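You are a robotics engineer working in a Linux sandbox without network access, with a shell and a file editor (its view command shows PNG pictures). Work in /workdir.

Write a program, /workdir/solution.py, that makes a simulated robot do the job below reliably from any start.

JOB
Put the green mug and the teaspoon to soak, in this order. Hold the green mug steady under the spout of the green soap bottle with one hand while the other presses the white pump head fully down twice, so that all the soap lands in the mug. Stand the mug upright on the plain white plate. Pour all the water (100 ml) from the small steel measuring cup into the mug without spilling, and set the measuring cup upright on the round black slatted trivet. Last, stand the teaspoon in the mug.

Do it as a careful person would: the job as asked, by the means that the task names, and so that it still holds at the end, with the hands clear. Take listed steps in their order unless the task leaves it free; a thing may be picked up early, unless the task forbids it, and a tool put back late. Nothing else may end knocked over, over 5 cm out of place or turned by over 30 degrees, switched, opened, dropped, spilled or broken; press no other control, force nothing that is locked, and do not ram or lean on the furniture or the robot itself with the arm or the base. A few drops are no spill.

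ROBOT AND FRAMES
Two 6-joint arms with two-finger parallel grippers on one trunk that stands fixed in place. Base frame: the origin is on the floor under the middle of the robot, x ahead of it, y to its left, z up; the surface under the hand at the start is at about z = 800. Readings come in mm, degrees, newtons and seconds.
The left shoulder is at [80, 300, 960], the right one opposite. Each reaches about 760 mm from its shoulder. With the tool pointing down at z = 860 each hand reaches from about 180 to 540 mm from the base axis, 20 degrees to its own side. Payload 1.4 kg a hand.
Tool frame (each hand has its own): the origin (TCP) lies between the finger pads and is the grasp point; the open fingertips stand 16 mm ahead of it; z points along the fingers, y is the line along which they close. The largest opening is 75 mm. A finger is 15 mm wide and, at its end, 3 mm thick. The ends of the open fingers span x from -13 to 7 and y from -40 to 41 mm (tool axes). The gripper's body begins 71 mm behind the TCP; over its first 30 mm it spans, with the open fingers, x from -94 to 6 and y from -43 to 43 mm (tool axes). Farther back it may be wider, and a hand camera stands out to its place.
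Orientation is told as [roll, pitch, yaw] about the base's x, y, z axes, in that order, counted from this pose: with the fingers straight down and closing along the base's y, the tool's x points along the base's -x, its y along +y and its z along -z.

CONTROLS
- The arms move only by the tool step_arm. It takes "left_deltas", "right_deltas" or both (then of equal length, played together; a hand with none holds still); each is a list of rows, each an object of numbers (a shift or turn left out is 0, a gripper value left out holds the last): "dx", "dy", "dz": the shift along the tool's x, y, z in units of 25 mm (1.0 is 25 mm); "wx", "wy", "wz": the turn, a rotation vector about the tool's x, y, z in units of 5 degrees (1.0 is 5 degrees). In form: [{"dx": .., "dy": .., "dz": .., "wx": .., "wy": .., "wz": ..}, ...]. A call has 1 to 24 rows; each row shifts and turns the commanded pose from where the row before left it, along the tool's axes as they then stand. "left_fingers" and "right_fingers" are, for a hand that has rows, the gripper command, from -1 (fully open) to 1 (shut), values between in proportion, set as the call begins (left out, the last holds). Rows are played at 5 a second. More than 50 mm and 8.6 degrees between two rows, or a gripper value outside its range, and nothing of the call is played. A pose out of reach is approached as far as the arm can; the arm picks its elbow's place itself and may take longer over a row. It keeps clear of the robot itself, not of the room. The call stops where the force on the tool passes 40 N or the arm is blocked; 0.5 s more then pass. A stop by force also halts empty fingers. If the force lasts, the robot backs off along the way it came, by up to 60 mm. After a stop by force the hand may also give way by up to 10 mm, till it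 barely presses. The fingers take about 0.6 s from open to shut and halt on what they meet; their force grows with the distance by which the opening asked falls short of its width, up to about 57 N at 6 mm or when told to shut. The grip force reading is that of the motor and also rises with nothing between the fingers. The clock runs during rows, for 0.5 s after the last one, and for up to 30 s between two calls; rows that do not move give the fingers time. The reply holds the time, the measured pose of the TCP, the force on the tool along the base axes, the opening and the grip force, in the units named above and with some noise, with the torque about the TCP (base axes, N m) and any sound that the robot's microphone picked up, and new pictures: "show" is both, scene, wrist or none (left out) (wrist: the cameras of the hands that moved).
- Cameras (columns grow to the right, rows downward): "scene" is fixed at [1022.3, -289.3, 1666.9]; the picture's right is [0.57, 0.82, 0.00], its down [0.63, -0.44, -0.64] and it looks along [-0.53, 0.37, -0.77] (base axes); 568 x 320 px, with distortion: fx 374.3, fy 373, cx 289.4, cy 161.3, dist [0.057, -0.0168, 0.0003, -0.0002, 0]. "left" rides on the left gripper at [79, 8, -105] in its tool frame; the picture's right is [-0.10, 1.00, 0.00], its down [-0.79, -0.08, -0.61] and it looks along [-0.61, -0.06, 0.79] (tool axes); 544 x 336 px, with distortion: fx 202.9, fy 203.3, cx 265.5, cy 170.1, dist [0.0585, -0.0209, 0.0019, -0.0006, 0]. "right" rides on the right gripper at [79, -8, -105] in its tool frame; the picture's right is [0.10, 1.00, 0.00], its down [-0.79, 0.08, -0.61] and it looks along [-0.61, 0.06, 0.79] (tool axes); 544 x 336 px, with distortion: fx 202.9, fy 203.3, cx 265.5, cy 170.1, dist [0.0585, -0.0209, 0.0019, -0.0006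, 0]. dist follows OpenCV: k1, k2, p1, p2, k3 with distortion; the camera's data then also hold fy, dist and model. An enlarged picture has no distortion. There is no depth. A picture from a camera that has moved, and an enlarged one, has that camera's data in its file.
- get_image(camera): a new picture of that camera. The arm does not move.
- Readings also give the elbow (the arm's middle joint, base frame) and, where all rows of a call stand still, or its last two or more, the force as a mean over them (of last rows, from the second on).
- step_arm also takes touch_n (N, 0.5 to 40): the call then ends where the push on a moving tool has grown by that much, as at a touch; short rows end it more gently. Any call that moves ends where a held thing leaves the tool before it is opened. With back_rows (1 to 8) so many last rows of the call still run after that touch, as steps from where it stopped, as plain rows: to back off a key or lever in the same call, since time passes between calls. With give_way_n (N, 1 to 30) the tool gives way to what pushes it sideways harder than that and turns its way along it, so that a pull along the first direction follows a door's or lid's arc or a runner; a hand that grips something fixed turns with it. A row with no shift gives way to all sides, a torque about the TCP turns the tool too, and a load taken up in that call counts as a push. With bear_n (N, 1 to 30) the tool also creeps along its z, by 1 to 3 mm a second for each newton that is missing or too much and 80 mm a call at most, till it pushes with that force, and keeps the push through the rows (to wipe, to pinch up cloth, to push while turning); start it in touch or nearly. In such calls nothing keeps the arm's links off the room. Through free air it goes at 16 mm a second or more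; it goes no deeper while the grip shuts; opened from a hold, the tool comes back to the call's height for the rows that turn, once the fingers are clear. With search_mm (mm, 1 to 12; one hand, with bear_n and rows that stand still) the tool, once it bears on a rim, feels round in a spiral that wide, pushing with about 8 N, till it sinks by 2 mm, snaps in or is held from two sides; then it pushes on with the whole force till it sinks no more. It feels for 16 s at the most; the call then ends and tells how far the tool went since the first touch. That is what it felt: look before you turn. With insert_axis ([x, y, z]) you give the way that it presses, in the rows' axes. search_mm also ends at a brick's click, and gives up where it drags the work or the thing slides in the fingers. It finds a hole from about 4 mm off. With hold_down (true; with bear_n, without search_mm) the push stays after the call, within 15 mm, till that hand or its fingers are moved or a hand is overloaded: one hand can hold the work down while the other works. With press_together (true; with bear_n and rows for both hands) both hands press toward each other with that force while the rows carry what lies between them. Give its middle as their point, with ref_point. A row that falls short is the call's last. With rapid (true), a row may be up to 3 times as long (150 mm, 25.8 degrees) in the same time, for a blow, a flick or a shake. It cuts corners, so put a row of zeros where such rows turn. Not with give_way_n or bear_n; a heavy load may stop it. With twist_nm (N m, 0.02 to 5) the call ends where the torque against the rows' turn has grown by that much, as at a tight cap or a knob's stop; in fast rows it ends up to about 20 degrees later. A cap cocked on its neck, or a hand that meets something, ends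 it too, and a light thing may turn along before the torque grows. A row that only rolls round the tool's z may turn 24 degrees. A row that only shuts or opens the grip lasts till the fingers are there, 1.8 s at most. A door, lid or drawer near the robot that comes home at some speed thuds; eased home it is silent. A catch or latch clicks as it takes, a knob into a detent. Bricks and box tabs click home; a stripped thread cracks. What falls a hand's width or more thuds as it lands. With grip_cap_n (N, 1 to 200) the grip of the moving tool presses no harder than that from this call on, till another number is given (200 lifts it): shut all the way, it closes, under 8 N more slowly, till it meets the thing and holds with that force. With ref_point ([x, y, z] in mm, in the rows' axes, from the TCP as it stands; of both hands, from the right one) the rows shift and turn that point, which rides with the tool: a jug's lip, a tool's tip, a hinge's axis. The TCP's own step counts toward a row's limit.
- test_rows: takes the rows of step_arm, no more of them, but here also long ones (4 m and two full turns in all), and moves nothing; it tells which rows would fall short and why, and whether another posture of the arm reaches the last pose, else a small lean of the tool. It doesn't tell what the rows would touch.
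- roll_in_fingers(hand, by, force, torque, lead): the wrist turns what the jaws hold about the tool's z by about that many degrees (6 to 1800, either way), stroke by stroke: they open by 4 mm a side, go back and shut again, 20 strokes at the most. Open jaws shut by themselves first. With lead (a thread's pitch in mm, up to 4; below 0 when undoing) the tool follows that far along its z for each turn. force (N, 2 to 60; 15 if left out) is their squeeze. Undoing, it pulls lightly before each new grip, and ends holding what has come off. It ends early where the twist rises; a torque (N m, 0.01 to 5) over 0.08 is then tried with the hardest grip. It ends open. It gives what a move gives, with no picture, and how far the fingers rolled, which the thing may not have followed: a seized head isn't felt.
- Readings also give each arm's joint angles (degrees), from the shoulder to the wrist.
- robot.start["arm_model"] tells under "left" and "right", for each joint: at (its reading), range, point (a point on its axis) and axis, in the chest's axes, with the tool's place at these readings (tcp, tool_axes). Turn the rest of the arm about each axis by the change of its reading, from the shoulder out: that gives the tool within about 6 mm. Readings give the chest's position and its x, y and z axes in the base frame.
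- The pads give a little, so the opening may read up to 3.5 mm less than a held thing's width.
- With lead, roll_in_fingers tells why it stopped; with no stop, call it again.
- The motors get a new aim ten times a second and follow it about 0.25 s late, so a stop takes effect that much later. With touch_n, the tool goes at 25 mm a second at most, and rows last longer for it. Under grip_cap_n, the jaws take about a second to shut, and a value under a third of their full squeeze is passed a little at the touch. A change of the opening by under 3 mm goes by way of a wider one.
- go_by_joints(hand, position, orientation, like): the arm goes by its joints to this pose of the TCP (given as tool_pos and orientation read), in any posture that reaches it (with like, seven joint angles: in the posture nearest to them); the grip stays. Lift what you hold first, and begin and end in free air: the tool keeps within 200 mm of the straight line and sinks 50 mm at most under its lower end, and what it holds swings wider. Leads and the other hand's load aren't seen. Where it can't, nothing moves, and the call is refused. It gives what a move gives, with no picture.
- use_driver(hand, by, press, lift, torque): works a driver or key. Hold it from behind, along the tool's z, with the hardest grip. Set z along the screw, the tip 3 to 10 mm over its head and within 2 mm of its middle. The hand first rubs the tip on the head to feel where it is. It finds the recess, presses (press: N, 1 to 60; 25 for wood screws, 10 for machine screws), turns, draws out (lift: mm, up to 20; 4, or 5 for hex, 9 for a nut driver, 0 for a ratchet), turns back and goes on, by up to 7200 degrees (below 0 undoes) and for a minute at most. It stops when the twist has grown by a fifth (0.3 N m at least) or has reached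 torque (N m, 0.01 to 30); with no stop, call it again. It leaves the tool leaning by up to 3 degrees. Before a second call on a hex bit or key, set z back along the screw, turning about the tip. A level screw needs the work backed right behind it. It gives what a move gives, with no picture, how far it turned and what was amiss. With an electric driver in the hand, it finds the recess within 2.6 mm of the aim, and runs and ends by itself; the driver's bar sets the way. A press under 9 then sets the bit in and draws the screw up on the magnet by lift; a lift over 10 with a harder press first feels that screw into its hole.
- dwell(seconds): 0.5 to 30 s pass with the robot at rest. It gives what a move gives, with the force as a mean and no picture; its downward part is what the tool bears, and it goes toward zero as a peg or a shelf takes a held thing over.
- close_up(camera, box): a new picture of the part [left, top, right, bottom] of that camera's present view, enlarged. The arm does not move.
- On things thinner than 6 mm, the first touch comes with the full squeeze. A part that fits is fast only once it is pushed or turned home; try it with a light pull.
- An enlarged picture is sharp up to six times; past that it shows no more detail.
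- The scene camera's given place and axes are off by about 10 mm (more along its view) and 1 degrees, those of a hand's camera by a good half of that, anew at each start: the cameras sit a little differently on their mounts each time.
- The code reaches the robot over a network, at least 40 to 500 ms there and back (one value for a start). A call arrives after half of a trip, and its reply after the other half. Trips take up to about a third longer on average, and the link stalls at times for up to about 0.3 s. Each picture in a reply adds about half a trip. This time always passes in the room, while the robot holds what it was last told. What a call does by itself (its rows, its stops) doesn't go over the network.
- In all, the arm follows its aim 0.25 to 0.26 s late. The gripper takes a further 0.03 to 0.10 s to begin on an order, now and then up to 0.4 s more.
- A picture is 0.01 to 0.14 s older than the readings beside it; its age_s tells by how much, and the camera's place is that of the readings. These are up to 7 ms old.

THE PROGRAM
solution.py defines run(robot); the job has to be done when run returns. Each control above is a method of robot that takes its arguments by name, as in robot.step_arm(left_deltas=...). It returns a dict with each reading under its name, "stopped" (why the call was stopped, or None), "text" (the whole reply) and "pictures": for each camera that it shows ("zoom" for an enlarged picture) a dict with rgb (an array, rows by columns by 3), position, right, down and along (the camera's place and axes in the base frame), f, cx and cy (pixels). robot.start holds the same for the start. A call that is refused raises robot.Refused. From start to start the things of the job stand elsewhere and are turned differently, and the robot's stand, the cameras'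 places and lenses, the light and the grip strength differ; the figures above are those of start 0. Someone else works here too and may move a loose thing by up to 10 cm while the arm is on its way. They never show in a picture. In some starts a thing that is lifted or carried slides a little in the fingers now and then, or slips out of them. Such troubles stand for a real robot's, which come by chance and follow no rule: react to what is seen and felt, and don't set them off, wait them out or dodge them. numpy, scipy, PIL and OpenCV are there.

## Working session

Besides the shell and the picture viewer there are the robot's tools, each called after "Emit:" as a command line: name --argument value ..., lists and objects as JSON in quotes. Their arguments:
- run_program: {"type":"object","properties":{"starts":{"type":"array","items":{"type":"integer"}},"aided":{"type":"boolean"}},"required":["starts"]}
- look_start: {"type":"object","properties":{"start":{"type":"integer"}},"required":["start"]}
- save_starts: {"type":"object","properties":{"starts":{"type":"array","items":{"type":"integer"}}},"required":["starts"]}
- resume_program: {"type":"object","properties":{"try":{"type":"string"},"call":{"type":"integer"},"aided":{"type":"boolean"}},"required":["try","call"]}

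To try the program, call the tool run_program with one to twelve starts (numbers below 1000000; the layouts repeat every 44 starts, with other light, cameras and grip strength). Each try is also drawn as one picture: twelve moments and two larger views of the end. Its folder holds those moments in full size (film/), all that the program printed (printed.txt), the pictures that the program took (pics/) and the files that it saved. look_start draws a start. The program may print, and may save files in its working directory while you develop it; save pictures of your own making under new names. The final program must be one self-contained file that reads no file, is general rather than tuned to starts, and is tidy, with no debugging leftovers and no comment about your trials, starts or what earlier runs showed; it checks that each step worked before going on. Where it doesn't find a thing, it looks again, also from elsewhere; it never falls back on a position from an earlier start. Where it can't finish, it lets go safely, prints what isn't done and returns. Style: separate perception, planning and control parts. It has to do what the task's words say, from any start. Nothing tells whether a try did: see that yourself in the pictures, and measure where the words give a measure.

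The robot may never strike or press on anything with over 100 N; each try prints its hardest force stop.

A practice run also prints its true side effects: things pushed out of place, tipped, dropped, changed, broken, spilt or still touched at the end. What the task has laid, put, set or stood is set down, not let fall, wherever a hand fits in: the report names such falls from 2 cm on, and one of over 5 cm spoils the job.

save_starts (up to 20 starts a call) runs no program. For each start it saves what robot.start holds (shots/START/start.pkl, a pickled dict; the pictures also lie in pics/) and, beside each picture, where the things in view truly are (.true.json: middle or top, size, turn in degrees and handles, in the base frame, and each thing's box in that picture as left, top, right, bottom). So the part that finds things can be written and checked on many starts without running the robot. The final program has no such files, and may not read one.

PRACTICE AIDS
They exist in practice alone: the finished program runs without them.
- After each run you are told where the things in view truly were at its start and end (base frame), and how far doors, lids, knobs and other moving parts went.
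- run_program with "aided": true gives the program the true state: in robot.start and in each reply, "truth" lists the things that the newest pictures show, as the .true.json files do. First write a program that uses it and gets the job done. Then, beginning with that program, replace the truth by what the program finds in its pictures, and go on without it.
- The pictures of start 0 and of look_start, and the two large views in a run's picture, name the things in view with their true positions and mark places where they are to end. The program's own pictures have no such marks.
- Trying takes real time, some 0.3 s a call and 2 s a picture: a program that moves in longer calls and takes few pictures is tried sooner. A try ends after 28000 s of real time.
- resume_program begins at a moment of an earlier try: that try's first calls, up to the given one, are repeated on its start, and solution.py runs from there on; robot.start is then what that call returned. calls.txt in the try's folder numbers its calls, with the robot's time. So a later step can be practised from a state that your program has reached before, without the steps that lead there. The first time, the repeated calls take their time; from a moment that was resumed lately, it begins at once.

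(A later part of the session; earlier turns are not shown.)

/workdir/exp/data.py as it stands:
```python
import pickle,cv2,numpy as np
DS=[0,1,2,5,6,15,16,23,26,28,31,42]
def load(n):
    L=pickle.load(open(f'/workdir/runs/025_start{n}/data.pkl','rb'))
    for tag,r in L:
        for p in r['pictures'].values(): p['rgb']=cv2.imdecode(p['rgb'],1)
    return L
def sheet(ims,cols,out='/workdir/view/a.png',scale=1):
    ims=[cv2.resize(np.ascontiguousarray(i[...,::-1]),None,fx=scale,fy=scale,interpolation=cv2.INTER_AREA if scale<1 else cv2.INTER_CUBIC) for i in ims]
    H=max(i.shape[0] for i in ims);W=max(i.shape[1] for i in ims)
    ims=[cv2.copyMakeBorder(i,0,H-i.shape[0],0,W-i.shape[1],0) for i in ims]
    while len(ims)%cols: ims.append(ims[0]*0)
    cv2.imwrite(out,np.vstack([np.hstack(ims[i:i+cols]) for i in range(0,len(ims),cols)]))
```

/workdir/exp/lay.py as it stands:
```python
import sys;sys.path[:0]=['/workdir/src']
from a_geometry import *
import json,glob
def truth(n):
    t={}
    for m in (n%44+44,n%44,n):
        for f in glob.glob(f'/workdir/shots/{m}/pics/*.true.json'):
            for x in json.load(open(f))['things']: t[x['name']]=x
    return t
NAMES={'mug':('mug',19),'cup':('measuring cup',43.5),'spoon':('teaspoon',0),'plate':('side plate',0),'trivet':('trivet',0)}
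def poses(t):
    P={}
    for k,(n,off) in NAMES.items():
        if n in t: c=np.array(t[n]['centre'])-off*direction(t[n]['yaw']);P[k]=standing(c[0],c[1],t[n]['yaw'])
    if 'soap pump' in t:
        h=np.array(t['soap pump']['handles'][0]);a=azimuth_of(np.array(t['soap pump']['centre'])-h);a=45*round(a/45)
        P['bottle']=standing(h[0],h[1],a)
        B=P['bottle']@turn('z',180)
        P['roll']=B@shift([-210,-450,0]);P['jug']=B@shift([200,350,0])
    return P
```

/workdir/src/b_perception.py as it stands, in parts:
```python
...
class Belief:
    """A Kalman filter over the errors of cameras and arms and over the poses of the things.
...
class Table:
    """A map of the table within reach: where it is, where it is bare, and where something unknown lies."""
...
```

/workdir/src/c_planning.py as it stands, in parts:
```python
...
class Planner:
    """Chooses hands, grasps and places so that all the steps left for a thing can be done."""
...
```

Emit:
run_program --starts '[44,45,46,49,50,51,52,53,54,55,56,57]' --aided true

```text
start 44: the program ran to its end; ended at 512 s after 314 calls; force stops 0; side effects: none; picture: runs/030_start44/film.png
truly, at the start (base frame, mm): mug middle [494.0, 59.0, 847.0], turned 109.0 degrees; soap pump middle [619.0, 50.0, 965.0], slid to -0.0 (shut 0.0, open 13.0); side plate middle [461.0, -190.0, 810.0], turned 28.0 degrees; measuring cup middle [497.0, 198.0, 826.0], turned 165.0 degrees; trivet middle [770.0, 180.0, 809.0], turned 90.0 degrees; teaspoon middle [632.0, 191.0, 807.0], turned -105.0 degrees; kitchen roll middle [420.0, -400.0, 915.0], turned 90.0 degrees; frying pan middle [786.0, -366.0, 840.0], turned 109.0 degrees; soap bottle middle [630.0, 50.0, 866.0], turned 0.0 degrees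; plastic cup middle [823.0, -174.0, 841.0], turned 65.0 degrees; small tray middle [817.0, -124.0, 810.0], turned 90.0 degrees; skimmer middle [450.0, -700.0, 809.0], turned 90.0 degrees; measuring jug middle [830.0, 400.0, 872.0], turned 50.0 degrees
truly, at the end (base frame, mm): mug middle [490.0, -254.0, 854.0], turned 44.0 degrees; soap pump middle [619.0, 50.0, 965.0], slid to -0.0 (shut 0.0, open 13.0); side plate middle [497.0, -246.0, 810.0], turned 28.0 degrees; measuring cup middle [702.0, 224.0, 844.0], turned 136.0 degrees; trivet middle [770.0, 180.0, 809.0], turned 90.0 degrees; teaspoon middle [490.0, -285.0, 877.0], turned 132.0 degrees; kitchen roll middle [420.0, -400.0, 915.0], turned 90.0 degrees
truly, parts that move: soap pump slides from 0 (shut) to 13 (open) mm: -0 at the start, -0 to 2.9 on the way, -0 at the end; thermometer button slides from 0 (shut) to 2 (open) mm: -0 at the start, -0 to -0 on the way, -0 at the end
All done.

start 45: the program ran to its end; ended at 574 s after 364 calls; force stops 0; side effects: none; picture: runs/030_start45/film.png
truly, at the start (base frame, mm): mug middle [313.0, -251.0, 847.0], turned 129.0 degrees; soap pump middle [519.0, -250.0, 965.0], slid to -0.0 (shut 0.0, open 13.0); side plate middle [329.0, -475.0, 810.0], turned 24.0 degrees; measuring cup middle [304.0, 42.0, 826.0], turned 138.0 degrees; trivet middle [727.0, -155.0, 809.0], turned 93.0 degrees; teaspoon middle [576.0, 59.0, 807.0], turned -68.0 degrees; soap bottle middle [530.0, -250.0, 866.0], turned 0.0 degrees; small tray middle [717.0, -424.0, 810.0], turned 90.0 degrees; plastic cup middle [723.0, -474.0, 841.0], turned 65.0 degrees; measuring jug middle [730.0, 100.0, 872.0], turned 50.0 degrees; kitchen roll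 middle [320.0, -700.0, 915.0], turned 90.0 degrees
truly, at the end (base frame, mm): mug middle [327.0, -460.0, 854.0], turned 91.0 degrees; soap pump middle [519.0, -250.0, 965.0], slid to -0.0 (shut 0.0, open 13.0); side plate middle [329.0, -475.0, 810.0], turned 24.0 degrees; measuring cup middle [666.0, -158.0, 844.0], turned -179.0 degrees; trivet middle [727.0, -155.0, 809.0], turned 93.0 degrees; teaspoon middle [322.0, -502.0, 879.0], turned 70.0 degrees; kitchen roll middle [320.0, -700.0, 915.0], turned 90.0 degrees; soap bottle middle [530.0, -250.0, 866.0], turned 0.0 degrees
truly, parts that move: soap pump slides from 0 (shut) to 13 (open) mm: -0 at the start, -0 to 3.9 on the way, -0 at the end; thermometer button slides from 0 (shut) to 2 (open) mm: -0 at the start, -0 to -0 on the way, -0 at the end
teaspoon in the mug: the spoon is no longer in the fingers
All done.

start 46: the program ran to its end; ended at 634 s after 439 calls; force stops 0; side effects: none; picture: runs/030_start46/film.png
truly, at the start (base frame, mm): mug middle [635.0, -73.0, 847.0], turned -35.0 degrees; soap pump middle [756.0, 49.0, 965.0], slid to -0.0 (shut 0.0, open 13.0); side plate middle [767.0, -198.0, 810.0], turned 135.0 degrees; measuring cup middle [500.0, 139.0, 826.0], turned 144.0 degrees; trivet middle [771.0, 247.0, 809.0], turned 135.0 degrees; teaspoon middle [535.0, 295.0, 807.0], turned 141.0 degrees; measuring jug middle [658.0, 445.0, 872.0], turned 95.0 degrees; soap bottle middle [764.0, 57.0, 866.0], turned 45.0 degrees
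truly, at the end (base frame, mm): mug middle [750.0, -197.0, 854.0], turned -180.0 degrees; soap pump middle [756.0, 49.0, 965.0], slid to -0.0 (shut 0.0, open 13.0); side plate middle [767.0, -198.0, 810.0], turned 135.0 degrees; measuring cup middle [731.0, 236.0, 844.0], turned -165.0 degrees; trivet middle [771.0, 247.0, 809.0], turned 135.0 degrees; teaspoon middle [789.0, -208.0, 878.0], turned 154.0 degrees
truly, parts that move: soap pump slides from 0 (shut) to 13 (open) mm: -0 at the start, -0 to 3.2 on the way, -0 at the end
All done.

start 49: the program ran to its end; ended at 246 s after 129 calls; force stops 0; side effects: none; picture: runs/030_start49/film.png
truly, at the start (base frame, mm): mug middle [468.0, -238.0, 847.0], turned -114.0 degrees; soap pump middle [569.0, -300.0, 965.0], slid to -0.0 (shut 0.0, open 13.0); side plate middle [383.0, -484.0, 810.0], turned -137.0 degrees; measuring cup middle [386.0, -48.0, 826.0], turned -103.0 degrees; trivet middle [775.0, -182.0, 809.0], turned 176.0 degrees; teaspoon middle [583.0, -67.0, 807.0], turned -81.0 degrees; soap bottle middle [580.0, -300.0, 866.0], turned 0.0 degrees; small tray middle [767.0, -474.0, 810.0], turned 90.0 degrees; plastic cup middle [773.0, -524.0, 841.0], turned 65.0 degrees
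truly, at the end (base frame, mm): mug middle [486.0, -89.0, 847.0], turned 90.0 degrees; soap pump middle [569.0, -300.0, 965.0], slid to -0.0 (shut 0.0, open 13.0); side plate middle [383.0, -484.0, 810.0], turned -137.0 degrees; measuring cup middle [386.0, -48.0, 826.0], turned -103.0 degrees; trivet middle [775.0, -182.0, 809.0], turned 176.0 degrees; teaspoon middle [583.0, -67.0, 807.0], turned -81.0 degrees; kitchen roll middle [370.0, -750.0, 915.0], turned 90.0 degrees
truly, parts that move: soap pump slides from 0 (shut) to 13 (open) mm: -0 at the start, -0 to -0 on the way, -0 at the end
soap in the mug: the mug cannot be brought to its place
soap in the mug: the mug cannot be brought to its place
soap in the mug: the mug cannot be brought to its place
soap in the mug: the mug cannot be brought to its place
soap in the mug: the mug cannot be brought to its place
soap in the mug: the mug cannot be brought to its place
soap in the mug: the mug cannot be brought to its place
soap in the mug: the mug cannot be brought to its place
soap in the mug: the mug cannot be brought to its place
Giving up: the mug cannot be brought to its place
Not done: soap in the mug, mug on the plate, water in the mug, measuring cup on the trivet, teaspoon in the mug

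start 50: the program ran to its end; ended at 655 s after 338 calls; force stops 0; side effects: none; picture: runs/030_start50/film.png
truly, at the start (base frame, mm): mug middle [406.0, 105.0, 847.0], turned 135.0 degrees; soap pump middle [569.0, 100.0, 965.0], slid to -0.0 (shut 0.0, open 13.0); side plate middle [438.0, -86.0, 810.0], turned -90.0 degrees; measuring cup middle [422.0, 374.0, 826.0], turned -36.0 degrees; trivet middle [777.0, 222.0, 809.0], turned -86.0 degrees; teaspoon middle [621.0, 301.0, 807.0], turned 86.0 degrees; kitchen roll middle [370.0, -350.0, 915.0], turned 90.0 degrees; soap bottle middle [580.0, 100.0, 866.0], turned 0.0 degrees; plastic cup middle [773.0, -124.0, 841.0], turned 65.0 degrees; measuring jug middle [780.0, 450.0, 872.0], turned 50.0 degrees; frying pan middle [736.0, -316.0, 840.0], turned 109.0 degrees; small tray middle [767.0, -74.0, 810.0], turned 90.0 degrees; skimmer middle [400.0, -650.0, 809.0], turned 90.0 degrees
truly, at the end (base frame, mm): mug middle [438.0, -68.0, 854.0], turned 90.0 degrees; soap pump middle [569.0, 100.0, 965.0], slid to -0.0 (shut 0.0, open 13.0); side plate middle [438.0, -86.0, 810.0], turned -90.0 degrees; measuring cup middle [720.0, 214.0, 844.0], turned 179.0 degrees; trivet middle [777.0, 222.0, 809.0], turned -86.0 degrees; teaspoon middle [444.0, -106.0, 878.0], turned 110.0 degrees; kitchen roll middle [370.0, -350.0, 915.0], turned 90.0 degrees; skimmer middle [400.0, -650.0, 809.0], turned 90.0 degrees
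truly, parts that move: soap pump slides from 0 (shut) to 13 (open) mm: -0 at the start, -0 to 2.4 on the way, -0 at the end; thermometer button slides from 0 (shut) to 2 (open) mm: -0 at the start, -0 to -0 on the way, -0 at the end
water in the mug: the left arm was stopped: stopped in row 7 (left hand): the held thing left the tool; the commanded pose is now the measured one
All done.

start 51: the program ran to its end; ended at 363 s after 202 calls; force stops 0; side effects: measuring cup is still touched; picture: runs/030_start51/film.png
truly, at the start (base frame, mm): mug middle [475.0, 58.0, 847.0], turned -54.0 degrees; soap pump middle [619.0, 50.0, 965.0], slid to -0.0 (shut 0.0, open 13.0); side plate middle [540.0, -150.0, 810.0], turned 90.0 degrees; measuring cup middle [434.0, 233.0, 826.0], turned -33.0 degrees; trivet middle [770.0, 180.0, 809.0], turned 90.0 degrees; teaspoon middle [624.0, 196.0, 807.0], turned 94.0 degrees; kitchen roll middle [420.0, -400.0, 915.0], turned 90.0 degrees; frying pan middle [786.0, -366.0, 840.0], turned 109.0 degrees; plastic cup middle [823.0, -174.0, 841.0], turned 65.0 degrees; soap bottle middle [630.0, 50.0, 866.0], turned 0.0 degrees; small tray middle [817.0, -124.0, 810.0], turned 90.0 degrees; skimmer middle [450.0, -700.0, 809.0], turned 90.0 degrees; tongs middle [585.0, -705.0, 815.0], turned 90.0 degrees; measuring jug middle [830.0, 400.0, 872.0], turned 50.0 degrees
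truly, at the end (base frame, mm): mug middle [559.0, -149.0, 854.0], turned 2.0 degrees; soap pump middle [619.0, 50.0, 965.0], slid to -0.0 (shut 0.0, open 13.0); side plate middle [540.0, -150.0, 810.0], turned 90.0 degrees; measuring cup middle [439.0, 230.0, 861.0], turned -34.0 degrees; trivet middle [770.0, 180.0, 809.0], turned 90.0 degrees; teaspoon middle [624.0, 196.0, 807.0], turned 94.0 degrees; soap bottle middle [630.0, 50.0, 866.0], turned 0.0 degrees; kitchen roll middle [420.0, -400.0, 915.0], turned 90.0 degrees; measuring jug middle [830.0, 400.0, 872.0], turned 50.0 degrees
truly, parts that move: soap pump slides from 0 (shut) to 13 (open) mm: -0 at the start, -0 to 3.3 on the way, -0 at the end; thermometer button slides from 0 (shut) to 2 (open) mm: -0 at the start, -0 to -0 on the way, -0 at the end
water in the mug: the left arm was stopped: stopped in row 8 (left hand): the held thing left the tool; the commanded pose is now the measured one
water in the mug: the cup cannot be brought to its place
water in the mug: the cup cannot be brought to its place
water in the mug: the cup cannot be brought to its place
water in the mug: the cup cannot be brought to its place
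water in the mug: the cup cannot be brought to its place
water in the mug: the cup cannot be brought to its place
water in the mug: the cup cannot be brought to its place
water in the mug: the cup cannot be brought to its place
Giving up: the cup cannot be brought to its place
clearing the left hand: the cup cannot be brought to its place
Not done: water in the mug, measuring cup on the trivet, teaspoon in the mug

start 52: the program ran to its end; ended at 618 s after 309 calls; force stops 0; side effects: teaspoon is still touched; picture: runs/030_start52/film.png
truly, at the start (base frame, mm): mug middle [396.0, -123.0, 847.0], turned 124.0 degrees; soap pump middle [569.0, -200.0, 965.0], slid to -0.0 (shut 0.0, open 13.0); side plate middle [381.0, -439.0, 810.0], turned 112.0 degrees; measuring cup middle [422.0, 133.0, 826.0], turned -164.0 degrees; trivet middle [765.0, -101.0, 809.0], turned -175.0 degrees; teaspoon middle [574.0, 128.0, 807.0], turned -78.0 degrees; soap bottle middle [580.0, -200.0, 866.0], turned 0.0 degrees; kitchen roll middle [370.0, -650.0, 915.0], turned 90.0 degrees; small tray middle [767.0, -374.0, 810.0], turned 90.0 degrees; plastic cup middle [773.0, -424.0, 841.0], turned 65.0 degrees; measuring jug middle [780.0, 150.0, 872.0], turned 50.0 degrees
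truly, at the end (base frame, mm): mug middle [380.0, -421.0, 854.0], turned 90.0 degrees; soap pump middle [569.0, -200.0, 965.0], slid to -0.0 (shut 0.0, open 13.0); side plate middle [381.0, -439.0, 810.0], turned 112.0 degrees; measuring cup middle [708.0, -91.0, 844.0], turned 179.0 degrees; trivet middle [765.0, -101.0, 809.0], turned -175.0 degrees; teaspoon middle [394.0, -440.0, 951.0], turned 33.0 degrees; kitchen roll middle [370.0, -650.0, 915.0], turned 90.0 degrees; soap bottle middle [580.0, -200.0, 866.0], turned 0.0 degrees; plastic cup middle [773.0, -424.0, 841.0], turned 65.0 degrees; small tray middle [767.0, -374.0, 810.0], turned 90.0 degrees
truly, parts that move: soap pump slides from 0 (shut) to 13 (open) mm: -0 at the start, -0 to 2.6 on the way, -0 at the end
teaspoon in the mug: the right arm does not reach
teaspoon in the mug: the spoon cannot be brought to its place
teaspoon in the mug: the spoon cannot be brought to its place
teaspoon in the mug: the spoon cannot be brought to its place
teaspoon in the mug: the spoon cannot be brought to its place
teaspoon in the mug: the spoon cannot be brought to its place
teaspoon in the mug: the spoon cannot be brought to its place
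teaspoon in the mug: the spoon cannot be brought to its place
teaspoon in the mug: the spoon cannot be brought to its place
Giving up: the spoon cannot be brought to its place
clearing the right hand: the spoon cannot be brought to its place
Not done: teaspoon in the mug

start 53: the program ran to its end; ended at 548 s after 266 calls; force stops 0; side effects: none; picture: runs/030_start53/film.png
truly, at the start (base frame, mm): mug middle [363.0, -196.0, 847.0], turned 164.0 degrees; soap pump middle [569.0, -200.0, 965.0], slid to -0.0 (shut 0.0, open 13.0); side plate middle [403.0, -412.0, 810.0], turned -33.0 degrees; measuring cup middle [527.0, -40.0, 826.0], turned 155.0 degrees; trivet middle [764.0, -104.0, 809.0], turned 73.0 degrees; teaspoon middle [565.0, 114.0, 807.0], turned 38.0 degrees; soap bottle middle [580.0, -200.0, 866.0], turned 0.0 degrees; kitchen roll middle [370.0, -650.0, 915.0], turned 90.0 degrees; small tray middle [767.0, -374.0, 810.0], turned 90.0 degrees; plastic cup middle [773.0, -424.0, 841.0], turned 65.0 degrees; measuring jug middle [780.0, 150.0, 872.0], turned 50.0 degrees
truly, at the end (base frame, mm): mug middle [398.0, -397.0, 854.0], turned 105.0 degrees; soap pump middle [569.0, -200.0, 965.0], slid to -0.0 (shut 0.0, open 13.0); side plate middle [403.0, -412.0, 810.0], turned -33.0 degrees; measuring cup middle [709.0, -96.0, 844.0], turned 178.0 degrees; trivet middle [764.0, -104.0, 809.0], turned 73.0 degrees; teaspoon middle [419.0, -395.0, 879.0], turned -123.0 degrees; kitchen roll middle [364.0, -653.0, 915.0], turned 96.0 degrees
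truly, parts that move: soap pump slides from 0 (shut) to 13 (open) mm: -0 at the start, -0 to 3.1 on the way, -0 at the end; thermometer button slides from 0 (shut) to 2 (open) mm: -0 at the start, -0 to -0 on the way, -0 at the end
teaspoon in the mug: the spoon has been moved
All done.

start 54: the program ran to its end; ended at 1008 s after 626 calls; force stops 3, the hardest at 52 N; side effects: skimmer tipped; stored mug tipped; spilled 93 ml or g; skimmer was pushed out of place; skimmer is still touched; something was spilt; picture: runs/030_start54/film.png
truly, at the start (base frame, mm): mug middle [433.0, -21.0, 847.0], turned 18.0 degrees; soap pump middle [569.0, 0.0, 965.0], slid to -0.0 (shut 0.0, open 13.0); side plate middle [417.0, -253.0, 810.0], turned -100.0 degrees; measuring cup middle [454.0, 211.0, 826.0], turned -21.0 degrees; trivet middle [763.0, 102.0, 809.0], turned 174.0 degrees; teaspoon middle [591.0, 394.0, 807.0], turned 104.0 degrees; kitchen roll middle [370.0, -450.0, 915.0], turned 90.0 degrees; soap bottle middle [580.0, 0.0, 866.0], turned 0.0 degrees; plastic cup middle [773.0, -224.0, 841.0], turned 65.0 degrees; measuring jug middle [780.0, 350.0, 872.0], turned 50.0 degrees; small tray middle [767.0, -174.0, 810.0], turned 90.0 degrees; frying pan middle [736.0, -416.0, 840.0], turned 109.0 degrees
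truly, at the end (base frame, mm): mug middle [298.0, -255.0, 872.0], turned 48.0 degrees; soap pump middle [579.0, -2.0, 965.0], slid to -0.0 (shut 0.0, open 13.0); side plate middle [375.0, -257.0, 810.0], turned -103.0 degrees; measuring cup middle [723.0, 112.0, 844.0], turned 165.0 degrees; trivet middle [763.0, 102.0, 809.0], turned 174.0 degrees; teaspoon middle [591.0, 394.0, 807.0], turned 104.0 degrees; skimmer middle [291.0, -254.0, 1007.0], turned 122.0 degrees; kitchen roll middle [370.0, -450.0, 915.0], turned 90.0 degrees; soap bottle middle [590.0, -1.0, 866.0], turned 3.0 degrees
truly, parts that move: soap pump slides from 0 (shut) to 13 (open) mm: -0 at the start, -0 to 1.8 on the way, -0 at the end; thermometer button slides from 0 (shut) to 2 (open) mm: -0 at the start, -0 to -0 on the way, -0 at the end
teaspoon in the mug: the spoon is no longer in the fingers
teaspoon in the mug: the mug has been moved
teaspoon in the mug: something holds the right hand up
teaspoon in the mug: the mug is gone from its place
teaspoon in the mug: the left arm was stopped: stopped in row 11 (left hand): the force on the tool passed its limit at 40 N (the readings are from after the stop); the commanded pose is now the measured one
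teaspoon in the mug: the left arm was stopped: stopped in row 14 (left hand): the force on the tool passed its limit at 52 N (the readings are from after the stop); the commanded pose is now the measured one
teaspoon in the mug: the left arm was stopped: stopped in row 16 (left hand): the force on the tool passed its limit at 49 N (the readings are from after the stop); the commanded pose is now the measured one
Giving up: the mug was not found
clearing the right hand: the spoon cannot be brought to its place
Not done: teaspoon in the mug

start 55: the program ran to its end; ended at 626 s after 399 calls; force stops 0; side effects: none; picture: runs/030_start55/film.png
truly, at the start (base frame, mm): mug middle [333.0, -197.0, 847.0], turned -41.0 degrees; soap pump middle [519.0, -250.0, 965.0], slid to -0.0 (shut 0.0, open 13.0); side plate middle [378.0, -448.0, 810.0], turned 7.0 degrees; measuring cup middle [462.0, 122.0, 826.0], turned 38.0 degrees; trivet middle [700.0, -151.0, 809.0], turned 167.0 degrees; teaspoon middle [509.0, -91.0, 807.0], turned -87.0 degrees; soap bottle middle [530.0, -250.0, 866.0], turned 0.0 degrees; small tray middle [717.0, -424.0, 810.0], turned 90.0 degrees; plastic cup middle [723.0, -474.0, 841.0], turned 65.0 degrees; measuring jug middle [730.0, 100.0, 872.0], turned 50.0 degrees; kitchen roll middle [320.0, -700.0, 915.0], turned 90.0 degrees
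truly, at the end (base frame, mm): mug middle [395.0, -450.0, 854.0], turned 0.0 degrees; soap pump middle [519.0, -250.0, 965.0], slid to -0.0 (shut 0.0, open 13.0); side plate middle [378.0, -448.0, 810.0], turned 7.0 degrees; measuring cup middle [657.0, -150.0, 844.0], turned 180.0 degrees; trivet middle [700.0, -151.0, 809.0], turned 167.0 degrees; teaspoon middle [379.0, -473.0, 878.0], turned 94.0 degrees; kitchen roll middle [320.0, -700.0, 915.0], turned 90.0 degrees
truly, parts that move: soap pump slides from 0 (shut) to 13 (open) mm: -0 at the start, -0 to 3 on the way, -0 at the end; thermometer button slides from 0 (shut) to 2 (open) mm: -0 at the start, -0 to -0 on the way, -0 at the end
teaspoon in the mug: the right arm was stopped: stopped in row 14 (right hand): the held thing left the tool; the commanded pose is now the measured one
All done.

start 56: the program ran to its end; ended at 496 s after 309 calls; force stops 0; side effects: none; picture: runs/030_start56/film.png
truly, at the start (base frame, mm): mug middle [374.0, -146.0, 847.0], turned -65.0 degrees; soap pump middle [519.0, -150.0, 965.0], slid to -0.0 (shut 0.0, open 13.0); side plate middle [379.0, -362.0, 810.0], turned -2.0 degrees; measuring cup middle [405.0, 79.0, 826.0], turned 25.0 degrees; trivet middle [704.0, -41.0, 809.0], turned 108.0 degrees; teaspoon middle [548.0, 135.0, 807.0], turned 91.0 degrees; soap bottle middle [530.0, -150.0, 866.0], turned 0.0 degrees; kitchen roll middle [320.0, -600.0, 915.0], turned 90.0 degrees; small tray middle [717.0, -324.0, 810.0], turned 90.0 degrees; plastic cup middle [723.0, -374.0, 841.0], turned 65.0 degrees; measuring jug middle [730.0, 200.0, 872.0], turned 50.0 degrees
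truly, at the end (base frame, mm): mug middle [364.0, -359.0, 854.0], turned -167.0 degrees; soap pump middle [519.0, -150.0, 965.0], slid to -0.0 (shut 0.0, open 13.0); side plate middle [379.0, -362.0, 810.0], turned -2.0 degrees; measuring cup middle [664.0, -42.0, 844.0], turned -180.0 degrees; trivet middle [704.0, -41.0, 809.0], turned 108.0 degrees; teaspoon middle [384.0, -366.0, 871.0], turned 85.0 degrees; kitchen roll middle [320.0, -600.0, 915.0], turned 90.0 degrees
truly, parts that move: soap pump slides from 0 (shut) to 13 (open) mm: -0 at the start, -0 to 2.7 on the way, -0 at the end; thermometer button slides from 0 (shut) to 2 (open) mm: -0 at the start, -0 to -0 on the way, -0 at the end
teaspoon in the mug: the spoon has been moved
All done.

start 57: the program ran to its end; ended at 465 s after 299 calls; force stops 0; side effects: none; picture: runs/030_start57/film.png
truly, at the start (base frame, mm): mug middle [318.0, -214.0, 847.0], turned -119.0 degrees; soap pump middle [469.0, -200.0, 965.0], slid to -0.0 (shut 0.0, open 13.0); side plate middle [390.0, -400.0, 810.0], turned 90.0 degrees; measuring cup middle [256.0, 95.0, 826.0], turned 122.0 degrees; trivet middle [714.0, -82.0, 809.0], turned 85.0 degrees; teaspoon middle [455.0, 40.0, 807.0], turned -46.0 degrees; soap bottle middle [480.0, -200.0, 866.0], turned 0.0 degrees; small tray middle [667.0, -374.0, 810.0], turned 90.0 degrees; plastic cup middle [673.0, -424.0, 841.0], turned 65.0 degrees; measuring jug middle [680.0, 150.0, 872.0], turned 50.0 degrees; kitchen roll middle [270.0, -650.0, 915.0], turned 90.0 degrees; probe thermometer middle [830.0, -390.0, 813.0], turned 86.0 degrees
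truly, at the end (base frame, mm): mug middle [397.0, -413.0, 854.0], turned -60.0 degrees; soap pump middle [469.0, -200.0, 965.0], slid to -0.0 (shut 0.0, open 13.0); side plate middle [390.0, -400.0, 810.0], turned 90.0 degrees; measuring cup middle [675.0, -85.0, 844.0], turned -180.0 degrees; trivet middle [714.0, -82.0, 809.0], turned 85.0 degrees; teaspoon middle [411.0, -394.0, 878.0], turned -175.0 degrees; kitchen roll middle [270.0, -650.0, 915.0], turned 90.0 degrees; soap bottle middle [480.0, -200.0, 866.0], turned 0.0 degrees
truly, parts that move: soap pump slides from 0 (shut) to 13 (open) mm: -0 at the start, -0 to 2.8 on the way, -0 at the end; thermometer button slides from 0 (shut) to 2 (open) mm: -0 at the start, -0 to -0 on the way, -0 at the end
All done.
```

```bash
cd /workdir; cat > tools/lg.sh <<'E'
#!/bin/bash
# lg.sh rundir from to [s]   (s: with steps)
f=/workdir/runs/$1/log.txt
if [ -n "$4" ]; then cat $f; else grep -v "  step " $f; fi | awk -v a=$2 -v b=$3 '$1+0>=a && $1+0<=b' | sed -E 's/ +/ /g; s/(roll|jug|trivet):[^ ]* ?//g' | cut -c1-${W:-210}
E
chmod +x tools/lg.sh; tools/lg.sh 030_start49 78 250 | grep -v " view " | head -50
```

```text
 78.8 have bottle [ 584.8 -302.2] -179 True err[ 5 -2 0] y0 tilt 0/0
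 78.8 have trivet [ 776.8 -184. ] 0 True err[ 2 -2 0] y0 tilt 0/0
 78.8 have plate [ 385.9 -486.9] 0 True err[ 3 -3 0] y0 tilt 0/0
 78.8 have mug [ 479.5 -224.1] -113 True err[ 4 -3 0] y0 tilt 0/0
 78.8 have roll [ 372.3 -752.8] 0 True 
 78.8 have jug [777.1 37.7] 0 True 
 78.8 have cup [399.3 -8. ] -102 True err[ 4 -2 0] y0 tilt 0/0
 78.8 have spoon [ 594.8 -115. ] 99 True err[ 4 -2 0] y0 tilt 0/0
 78.8 cal left [-0. -0. 0. -0. 0.2 -0.2] [2.4 1.1 1.4]
 78.8 cal right [-0.2 -0.2 0. 1.6 -1. -2.5] [ 7.9 -3.1 -0.9]
 84.2 route right 2 gaps [60. 32.2] to [ 10.5 4.1 118.9 13.9 18.9 21.3]
 89.8 PICK mug right 60 [10.7 10.9 11.1]
 91.0 check right {'mug': True} | mug err[ 3 -4 1] y0 tilt 0/0
 94.5 settled right miss 1.1 W -0.2
 95.7 check right {'mug': True} | mug err[ 3 -4 1] y0 tilt 0/0
 98.7 settled right miss 0.5 W 0.2
 99.9 check right {'mug': True} | mug err[ 3 -4 1] y0 tilt 0/0
 101.8 settled right miss 2.0 W 0.2
 109.8 check right {'mug': True} | mug err[ 4 -4 2] y0 tilt 1/1
 109.8 route right 2 gaps [ 6. 42.8] to [ 36.1 36.6 71.2 49.6 -38.4 -54.3]
 120.0 BROUGHT mug Station () 102 10.2
 121.2 check right {'mug': True} | mug err[ 4 -3 1] y0 tilt 1/1
 124.0 settled right miss 1.5 W 2.6
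 125.1 check right {'mug': True} | mug err[ 3 -4 2] y0 tilt 0/0
 129.4 settled right miss 0.5 W 3.3
 139.8 check right {'mug': True} | mug err[ 3 -3 1] y0 tilt 0/0
 139.8 route right 1 gaps [28.3 60. ] to [-39. -33.7 100.5 68.2 2.9 2.9]
 149.8 route left 2 gaps [60. 21.6] to [-59.3 39.9 78.3 23.2 46.7 42.8]
 157.3 PICK mug left 2 [7.1 9.5 9.9]
 158.5 check left {'mug': True} | mug err[ 2 -3 1] y0 tilt 0/0
 161.0 settled left miss 0.5 W 0.4
 162.2 check left {'mug': True} | mug err[ 2 -3 1] y0 tilt 0/0
 165.1 settled left miss 1.6 W 0.1
 166.2 check left {'mug': True} | mug err[ 2 -3 1] y0 tilt 0/0
 168.3 settled left miss 1.2 W 0.0
 176.3 check left {'mug': True} | mug err[ 3 -2 1] y0 tilt 0/1
 176.3 route left None gaps [39.3 14. ] to [-57.4 57. 55.1 10.3 7.5 5.6]
 176.3 route left None gaps [39.3 14. ] to [-60.7 58.7 51.3 14.5 20.2 14.4]
 176.3 TROUBLE the mug cannot be brought to its place
 176.3 RECOVER 31
 176.3 route left None gaps [39.3 14. ] to [-57.4 57. 55.1 10.3 7.5 5.6]
 176.3 route left None gaps [39.3 14. ] to [-60.7 58.7 51.3 14.5 20.2 14.4]
 176.3 TROUBLE the mug cannot be brought to its place
 176.3 RECOVER 31
 176.3 route left None gaps [39.3 14. ] to [-57.4 57. 55.1 10.3 7.5 5.6]
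 176.3 route left None gaps [39.3 14. ] to [-60.7 58.7 51.3 14.5 20.2 14.4]
 176.3 TROUBLE the mug cannot be brought to its place
 176.3 RECOVER 31
 176.3 route left None gaps [39.3 14. ] to [-57.4 57. 55.1 10.3 7.5 5.6]
 176.3 route left None gaps [39.3 14. ] to [-60.7 58.7 51.3 14.5 20.2 14.4]
```

```bash
cd /workdir; grep -n "TROUBLE" runs/030_start51/log.txt | head -2; t=$(grep TROUBLE runs/030_start51/log.txt | head -1 | awk '{print int($1)}'); tools/lg.sh 030_start51 $((t-25)) $((t+8)) s | head -40
```

```text
201: 305.0 TROUBLE the left arm was stopped: stopped in row 8 (left hand): the held thing left the tool; the commanded pose is now the measured one
246: 361.6 TROUBLE the cup cannot be brought to its place
 281.6 step l 16 [473.2 207.1 901.1] w 43.7 F [-3.4 1.2 -0.1] 
 281.6 PICK cup left 7 [6.2 6.6 6.7]
 283.0 view 40 left bottle:?0.73/0.3/1,?0.72/0.3/0 plate:0.35/0.5/2 mug:0.84/0.5/0 cup:0.92/0.5/0 spoon:0.67/0.7/1 
 283.0 view 41 scene bottle:?0.63/0.3/0,?0.64/0.3/0 cup:0.80/0.4/0 
 283.0 check left {'cup': True} | cup err[ 4 -1 0] y0 tilt 0/0
 286.5 step l 4 [471.3 206.3 892.1] w 43.7 F [1.4 0.7 1.4] 
 286.5 settled left miss 1.6 W 0.0
 287.9 view 42 left bottle:?0.69/0.3/0,?0.69/0.3/0 plate:0.31/0.4/1 mug:0.88/0.6/0 cup:0.94/0.6/0 spoon:0.63/0.7/0 
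 287.9 view 43 scene bottle:?0.59/0.3/0,?0.60/0.3/0 cup:?0.73/0.3/0,?0.76/0.4/0 
 287.9 check left {'cup': True} | cup err[3 0 0] y0 tilt 0/0
 292.3 step l 7 [470.4 205.6 849.3] w 43.7 F [ 1.5 -0.6 1.9] 
 292.3 settled left miss 1.5 W 0.1
 293.7 view 44 left plate:?0.23/0.4/0 mug:0.56/0.5/1 cup:0.94/0.6/0 spoon:0.65/0.6/1 
 293.7 view 45 scene bottle:?0.62/0.3/0,?0.62/0.3/0 
 293.7 check left {'cup': True} | cup err[ 3 -1 0] y0 tilt 0/0
 296.8 step l 2 [468.3 206.9 847.7] w 43.7 F [-4.4 0.8 -0.6] 
 298.1 step l 2 [470.9 207.5 849.2] w 43.7 F [-7.8 1.8 -0.6] 
 298.1 settled left miss 0.7 W 0.3
 300.4 step l 6 [472.3 206.6 850.4] w 19.0 F [-2.3 1.1 -0.2] 
 302.3 step l 5 [470.4 207.6 852.4] w 19.0 F [-2.7 0.9 -2.4] 
 305.0 step l 8 [470.3 208.6 901.4] w 0.0 F [ 1.1 -0.7 1.2] stopped in row 8 (left hand): the held thing left the tool; the commanded pose is now the measured one
 305.0 TROUBLE the left arm was stopped: stopped in row 8 (left hand): the held thing left the tool; the commanded pose is now the measured one
 305.0 RECOVER 45
 307.3 step l 6 [470. 208.5 900.9] w 20.0 F [ 2.4 -1.3 0.5] 
 309.7 step l 7 [469.6 209.3 948. ] w 20.0 F [ 0.7 0.3 -1.6] 
 309.7 route left 1 gaps [60. 60.] to [ 39. -33.7 100.5 68.2 -2.9 -2.9]
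```

```bash
cd /workdir; tools/lg.sh 030_start51 309 362 | awk '!s[$0]++' | head -40
```

```text
 309.7 route left 1 gaps [60. 60.] to [ 39. -33.7 100.5 68.2 -2.9 -2.9]
 313.8 find scene cup True 0.69/1.0 err[2 0 0] y0 tilt 0/0
 313.8 look_at [399.8 256.8 800. ]
 313.8 route left 1 gaps [60. 30.] to [ 11.8 19.9 104.9 45.4 -39.7 -73.8]
 326.7 view 46 left cup:0.68/1.0/0,0.68/1.0/0,0.81/0.9/0 plate:?0.14/0.4/0 mug:?0.13/0.5/0 spoon:0.62/1.0/0 
 330.4 route left 2 gaps [27.5 31.4] to [-13.3 30.6 83.4 52.1 -3.1 -18.4]
 335.6 PICK cup left 7 [6.1 6.6 6.8]
 336.9 view 47 left bottle:?0.75/0.3/0,?0.75/0.3/0 plate:0.36/0.4/1 mug:0.86/0.6/0 cup:0.92/0.6/0 spoon:0.70/0.7/0 
 336.9 view 48 scene bottle:?0.67/0.3/0,?0.67/0.3/0 cup:0.75/0.5/0 
 336.9 check left {'cup': True} | cup err[3 0 0] y0 tilt 0/0
 340.7 settled left miss 1.8 W 0.2
 342.1 view 49 left bottle:?0.55/0.3/0,?0.59/0.3/0 plate:0.35/0.4/1 mug:0.81/0.6/0 cup:0.94/0.6/0 spoon:0.64/0.6/0 
 342.1 view 50 scene bottle:?0.64/0.3/0,?0.64/0.3/0 cup:?0.73/0.4/0,?0.75/0.4/0 
 342.1 check left {'cup': True} | cup err[3 0 0] y0 tilt 0/0
 349.0 settled left miss 0.4 W -0.5
 350.4 view 51 left plate:0.25/0.4/0 mug:0.77/0.6/0 cup:0.93/0.6/0 spoon:0.65/0.6/0 
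 350.4 view 52 scene bottle:?0.61/0.3/0,?0.63/0.3/0 
 350.4 check left {'cup': True} | cup err[3 0 0] y0 tilt 0/0
 353.5 settled left miss 0.9 W -0.4
 361.6 view 53 left plate:0.32/0.6/0 mug:0.76/1.0/0 cup:0.89/0.4/8 spoon:0.59/0.7/0 
 361.6 view 54 scene bottle:?0.78/0.3/0,?0.77/0.3/0 
 361.6 check left {'cup': True} | cup err[1 2 3] y0 tilt 9/12
 361.6 route left None gaps [25.8 50. ] to [-20.1 29.6 84.4 65.2 6.9 96.1]
 361.6 route left None gaps [25.8 50. ] to [-51.5 29.7 84.1 68. -2.2 -97.5]
 361.6 route left None gaps [25.8 50. ] to [-34.4 28.3 86.3 67.4 -2.1 -99.6]
 361.6 route left None gaps [25.8 50. ] to [-40.1 19.2 99.3 63. -2.3 -93.9]
 361.6 route left None gaps [25.8 50. ] to [ -4. 18.1 100.9 60.1 6.9 95. ]
 361.6 route left None gaps [25.8 50. ] to [-2.9 30. 83.8 65.2 6.9 93.8]
 361.6 TROUBLE the cup cannot be brought to its place
 361.6 RECOVER 54
 361.6 route left None gaps [25.8 50. ] to [-5.5 30.6 82.9 63.5 5.9 66.4]
 361.6 route left None gaps [25.8 50. ] to [-4.2 24.3 92.3 61.4 6.6 80.2]
 361.6 route left None gaps [25.8 50. ] to [-39.8 25.4 90.5 64.4 -2.5 -79.2]
 361.6 route left None gaps [25.8 50. ] to [-13.2 31.5 81.5 64.6 6.3 74.2]
 361.6 route left None gaps [25.8 50. ] to [ 2.3 29.1 85.2 62.2 5.5 58.7]
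 361.6 cpu 75.63776808
```

```bash
cd /workdir; cat > exp/replay.py <<'E'
from ptest import *
from c_planning import *
import pickle,glob
def load(run,n):
    b,t=pickle.load(open(f'/workdir/runs/{run}/belief{n}.pkl','rb'))
    B=Belief.__new__(Belief);B.__dict__.update(b);T=Table();T.__dict__.update(t);return B,T,Planner(B,T)
E
ls runs/030_start{49,51,52}/*.pkl; t=$(grep TROUBLE runs/030_start52/log.txt | head -1 | awk '{print int($1)}'); tools/lg.sh 030_start52 $((t-45)) $((t+8)) | awk '!s[$0]++' | head -40
```

```text
runs/030_start49/belief31.pkl
runs/030_start51/belief45.pkl
runs/030_start51/belief54.pkl
runs/030_start52/belief90.pkl
 572.0 view 85 right spoon:0.54/0.5/0,0.81/0.8/0,0.52/0.5/0 
 572.0 view 86 scene bottle:?0.57/0.3/0,?0.52/0.3/0 mug:0.69/0.5/0 spoon:0.88/0.8/0 
 572.0 check right {'spoon': True} | spoon err[2 2 1] y0 tilt 0/1
 572.0 route right 2 gaps [43.9 33.1] to [-44.6 -9.4 133.4 -7.2 62.6 18.4]
 586.3 BROUGHT spoon Station ('mug', 'plate') 39 1.3
 587.8 view 87 right bottle:0.57/0.5/2 spoon:0.42/0.5/2 
 587.8 view 88 scene bottle:0.62/0.6/0 plate:0.74/0.8/0 mug:0.75/0.9/0 spoon:?0.36/0.8/1,0.48/1.0/9 
 587.8 check right {'spoon': True, 'mug': True} | spoon err[ -1 -5 -16] y21 tilt 62/81 | mug err[ 3 3 -1] y0 tilt 0/0
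 603.7 settled right miss 3.9 W 4.6
 605.2 view 89 right spoon:0.70/0.5/4 
 605.2 view 90 scene bottle:0.71/0.5/0 plate:0.68/0.8/0 mug:0.74/0.9/0 spoon:0.52/1.0/19 
 605.2 check right {'spoon': True, 'mug': True} | spoon err[ 3 5 -18] y76 tilt 82/98 | mug err[ 3 3 -1] y0 tilt 0/0
 612.4 settled right miss 1.3 W 1.5
 617.6 settled right miss 1.7 W 0.0
 617.6 TROUBLE the right arm does not reach
 617.6 RECOVER 90
 617.6 route right None gaps [13.7 30.8] to [ -0.7 -7.3 135.1 -22.5 -62.2 -1.4]
 617.6 route right None gaps [13.7 30.8] to [-44.1 -6.6 134. -20.5 63.6 8.7]
 617.6 route right None gaps [13.7 30.8] to [-41.6 -12.9 137.8 -14.4 67. 27.3]
 617.6 route right None gaps [13.7 30.8] to [ -3. -13.5 140. -20.7 -66. -17.1]
 617.6 route right None gaps [13.7 30.7] to [-34.8 -19.3 144. -23.1 35.2 8.5]
 617.6 TROUBLE the spoon cannot be brought to its place
 617.6 route right None gaps [13.7 43. ] to [47.5 44.6 65.2 60.4 7.7 29.5]
 617.6 route right None gaps [13.7 43. ] to [48.8 43.6 66.8 62.1 10.3 43.2]
 617.6 route right None gaps [13.7 43. ] to [50. 42.2 69. 64.2 12.3 57.2]
 617.6 route right None gaps [13.7 43. ] to [40.6 36.6 78.8 53.8 5.9 21.6]
 617.6 route right None gaps [13.7 43. ] to [45.4 32.1 85.5 62.7 13.8 77.4]
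 617.6 route right None gaps [13.7 43. ] to [42.1 36. 79.6 55.4 8.7 34.9]
 617.6 cpu 90.87406557300001
```

```bash
cd /workdir; cat > tools/picks.py <<'E'
import sys,re,glob
for d in sorted(sum([glob.glob(f'/workdir/runs/{a}*') for a in sys.argv[1:]],[])):
    out=[];cur=None
    for l in open(d+'/log.txt'):
        m=re.search(r'PICK (\w+) (\w)\w+ (\d+)',l)
        if m: cur=[m[1],m[2]+m[3],None,[]];out.append(cur);n=0
        if cur is None: continue
        m=re.search(r'step (\w) 6 .* w ([\d.]+)',l)
        if m and cur[2] is None and m[1]==cur[1][0] and float(m[2])<23 and 'step' in l: cur[2]=m[2]
        m=re.search(r'check .*\| '+cur[0]+r' err.*?tilt (\d+)/(\d+)',l)
        if m and cur[2] and len(cur[3])<2: cur[3].append(m[2])
        if 'TROUBLE' in l and not any('!' in x for x in cur[3]): cur[3].append('!'+l.split('TROUBLE')[1].strip()[-58:][:22].replace(' ','_'))
    print(d.split('/')[-1][:3]+'_'+d.split('start')[-1],' | '.join('%s %s w%s %s'%(a,b,w,','.join(t)) for a,b,w,t in out if a!='mug' or any('!' in x or int(x)>3 for x in t)))
E
python3 tools/picks.py 027 030
```

```text
027_25 mug r2 w13.4 0,10 | cup l4 w18.1 0,0 | spoon l8 w6.9 8,80
027_3 cup l4 w18.2 1,1 | spoon l8 w7.2 2,79
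027_4 cup r4 w18.2 1,1 | cup l4 w17.8 !_left_the_tool;_the_co | cup l4 w17.8 0,2 | spoon l6 w6.4 1,4 | spoon r8 w7.3 1,!_left_the_tool;_the_co | spoon l14 w6.9 13,8 | spoon r8 w7.3 0,90,!something_holds_the_ri
030_44 cup l5 w18.2 0,0 | spoon l2 w5.8 11,4 | spoon r8 w7.3 6,80
030_45 cup r2 w18.2 0,4 | spoon l14 w7.4 0,2 | spoon r15 w7.4 !the_spoon_is_no_longer | spoon r15 w7.4 15,92
030_46 cup l3 w18.1 0,1 | cup r4 w18.2 0,3 | cup l4 w17.9 0,3 | spoon l1 w6.7 1,6 | spoon r8 w7.3 0,82
030_49 mug l2 w13.7 1,!the_mug_cannot_be_brou
030_50 cup l6 w18.9 6,!_left_the_tool;_the_co | cup l7 w18.9 1,1 | cup l4 w17.9 0,0 | spoon l0 w1.6 77,93
030_51 cup l7 w19.0 !_left_the_tool;_the_co | cup l7 w19.0 12,!the_cup_cannot_be_brou
030_52 cup r4 w18.2 1,0 | spoon l14 w6.6 0,3 | spoon r8 w7.3 1,81,!the_right_arm_does_not
030_53 cup r4 w18.2 0,2 | spoon r15 wNone !the_spoon_has_been_mov | spoon r15 w7.3 7,78
030_54 cup l7 w18.9 2,9 | cup l4 w18.0 0,0 | spoon r15 w7.9 !the_spoon_is_no_longer | spoon r15 w8.1 0,!the_mug_has_been_moved
030_55 cup l8 w18.6 0,4 | cup r3 w18.0 1,7 | spoon r9 w6.8 3,!_left_the_tool;_the_co | spoon l6 w6.2 5,1 | spoon r8 w7.2 2,81
030_56 cup l7 w18.8 8,2 | cup r4 w18.2 1,3 | spoon r15 wNone !the_spoon_has_been_mov | spoon l0 w1.5 78,97
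030_57 cup r7 w19.0 1,0 | cup r4 w18.4 0,1 | spoon r8 w7.1 3,80
```

```bash
cd /workdir; for s in 50 45 55 54; do echo == $s; t=$(grep TROUBLE runs/030_start$s/log.txt | head -1 | awk '{print int($1)}'); tools/lg.sh 030_start$s $((t-14)) $((t+22)) s | grep -v " view " | cut -c1-150 | head -16; done
```

```text
== 50
 312.2 step l 2 [454.5 350.6 849.1] w 44.5 F [-0.9 0. -2.4] 
 312.2 settled left miss 0.9 W 0.3
 314.6 step l 6 [454.6 351.1 849.3] w 18.9 F [ 1.1 -0.1 0.7] 
 316.6 step l 5 [454.1 351.3 850.9] w 18.9 F [-1. -1. -1.2] 
 319.2 step l 8 [455.3 351.2 898. ] w 18.9 F [ 3.8 -0.2 -3.9] 
 320.7 check left {'cup': True} | cup err[ 4 1 -1] y0 tilt 6/6
 320.7 route left 2 gaps [33.2 50. ] to [-36.8 23.7 95. 60.2 4.9 -93.6]
 325.8 step l 7 [435.6 355.7 906.2] w 0.0 F [-3.4 -1. -0.8] stopped in row 7 (left hand): the held thing left the tool; the commanded pose is now the 
 325.8 TROUBLE the left arm was stopped: stopped in row 7 (left hand): the held thing left the tool; the commanded pose is now the measured one
 325.8 RECOVER 47
 328.2 step l 6 [436.1 355.5 906.6] w 19.8 F [-2.9 0. -0.9] 
 330.9 step l 8 [437.8 355.9 956.3] w 19.8 F [6. 0.3 1.1] 
 333.3 step r 6 [ 225.5 -427.9 1127.9] w 19.8 F [0. 0. 0.4] 
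 333.3 route left 1 gaps [60. 60.] to [ 39. -33.7 100.5 68.2 -2.9 -2.9]
 337.6 step l 16 [ 228.8 427.7 1129.6] w 19.8 F [0.1 1.5 4.8] 
 337.6 find scene cup True 0.82/1.0 err[4 1 0] y0 tilt 0/0
== 45
 469.8 step r 6 [372.4 -48.8 831.3] w 25.6 F [ 1.1 -0.7 1.1] 
 471.2 step r 4 [375.4 -49.2 832.3] w 25.6 F [-1.4 0.1 0.3] 
 472.3 step r 2 [373.2 -46.5 832.7] w 25.6 F [-0.6 -2. -2.3] 
 472.3 settled right miss 1.7 W -0.0
 473.4 check right {'spoon': True} | spoon err[-2 -2 1] y0 tilt 0/0
 475.4 step r 2 [373.6 -46.5 833.5] w 25.6 F [ 0.8 -1.2 -2.4] 
 475.4 settled right miss 1.4 W -0.0
 477.4 step r 7 [371.2 -48.7 823.4] w 25.3 F [-2.6 -0.1 6.2] 
 479.5 step r 6 [371.3 -47.3 823.4] w 7.4 F [-1.2 -1. 4. ] 
 481.4 step r 6 [371.9 -47.8 826.5] w 7.4 F [ 0.1 -0.9 -3. ] 
 483.8 step r 9 [374.5 -45.3 875.6] w 0.0 F [-0.4 -0.5 -3.9] 
 483.8 TROUBLE the spoon is no longer in the fingers
 483.8 RECOVER 82
 485.9 step r 6 [374.7 -44.9 877.3] w 19.8 F [ 0.5 -1.1 -2. ] 
 488.1 step r 7 [373.9 -46.4 926.3] w 19.8 F [ 0.5 -0.4 -3.1] 
 488.1 route right 1 gaps [60. 60.] to [-39. -33.7 100.5 68.2 2.9 2.9]
== 55
 448.3 step r 6 [506.2 -54.4 817. ] w 25.6 F [3.4 0.7 5.6] 
 450.4 step r 6 [503.8 -54.9 816. ] w 6.8 F [2. 1.3 4.3] 
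 452.4 step r 6 [507.2 -52.2 820.7] w 6.8 F [-4.9 -3.3 -0.7] 
 454.7 step r 8 [505.7 -53.7 857.8] w 6.8 F [-0.3 -0.7 -2.3] 
 455.9 hold [81, 82] None [80.] err[ 2 -1 0] y0 tilt 4/3
 458.1 check right {'spoon': True} | spoon err[ 2 -1 0] y0 tilt 3/3
 458.1 route right 2 gaps [39.3 30.8] to [-44.9 -4.6 136.3 -26.4 62.7 5.9]
 462.7 step r 16 [ 487.4 -6.4 1123.3] w 0.0 F [-0.1 0.6 1.1] stopped in row 14 (right hand): the held thing left the tool; the commanded pose is now t
 462.7 TROUBLE the right arm was stopped: stopped in row 14 (right hand): the held thing left the tool; the commanded pose is now the measured one
 462.7 RECOVER 84
 464.8 step r 6 [ 488.6 -6.1 1114.5] w 20.0 F [-2.1 -0.9 -2.1] 
 464.8 route right 1 gaps [60. 60.] to [-39. -33.7 100.5 68.2 2.9 2.9]
 468.6 step r 14 [ 428.8 -304.7 1171.6] w 20.0 F [-0.2 -0.2 -0.8] 
 472.1 step r 14 [ 229. -428.9 1129.9] w 20.0 F [2.3 0.5 1.9] 
 472.1 find scene spoon True 0.84/1.0 err[2 0 0] y-1 tilt 0/5
 472.1 look_at [499. 55.4 800. ]
== 54
 494.0 check right {'spoon': False} | spoon err[ -190 -1147 0] y169 tilt 0/0
 496.9 step r 6 [ 397.8 -701.8 824.8] w 25.7 F [1.2 0.1 1.5] 
 496.9 settled right miss 1.1 W 0.3
 498.1 check right {'spoon': False} | spoon err[ -190 -1147 0] y169 tilt 0/0
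 500.2 step r 2 [ 397.7 -701.7 824.5] w 25.7 F [0. 0. 1.5] 
 500.2 settled right miss 1.0 W 0.3
 502.2 step r 6 [ 396. -700. 817.6] w 25.5 F [0.5 0.1 5.7] 
 504.3 step r 6 [ 398.8 -700.8 817.8] w 7.9 F [1.3 0.3 5.9] 
 506.4 step r 7 [ 399. -701.5 819.2] w 7.9 F [-2.5 2.2 -2.8] 
 508.7 step r 8 [ 397.5 -700.8 858.3] w 0.0 F [-3.1 2.3 -2.3] 
 508.7 TROUBLE the spoon is no longer in the fingers
 508.7 RECOVER 84
 510.8 step r 6 [ 398.9 -702.2 861.9] w 20.0 F [ 0.9 -0.9 -1.2] 
 512.9 step r 6 [ 380.6 -691.2 860.2] w 20.0 F [ 3.7 -2.6 -0.3] 
 514.9 step r 6 [ 380.8 -692.4 906.9] w 20.0 F [ 0. 1.2 -2.6] 
 514.9 route right 2 gaps [36.2 60. ] to [-39. -33.7 100.5 68.2 2.9 2.9]
```

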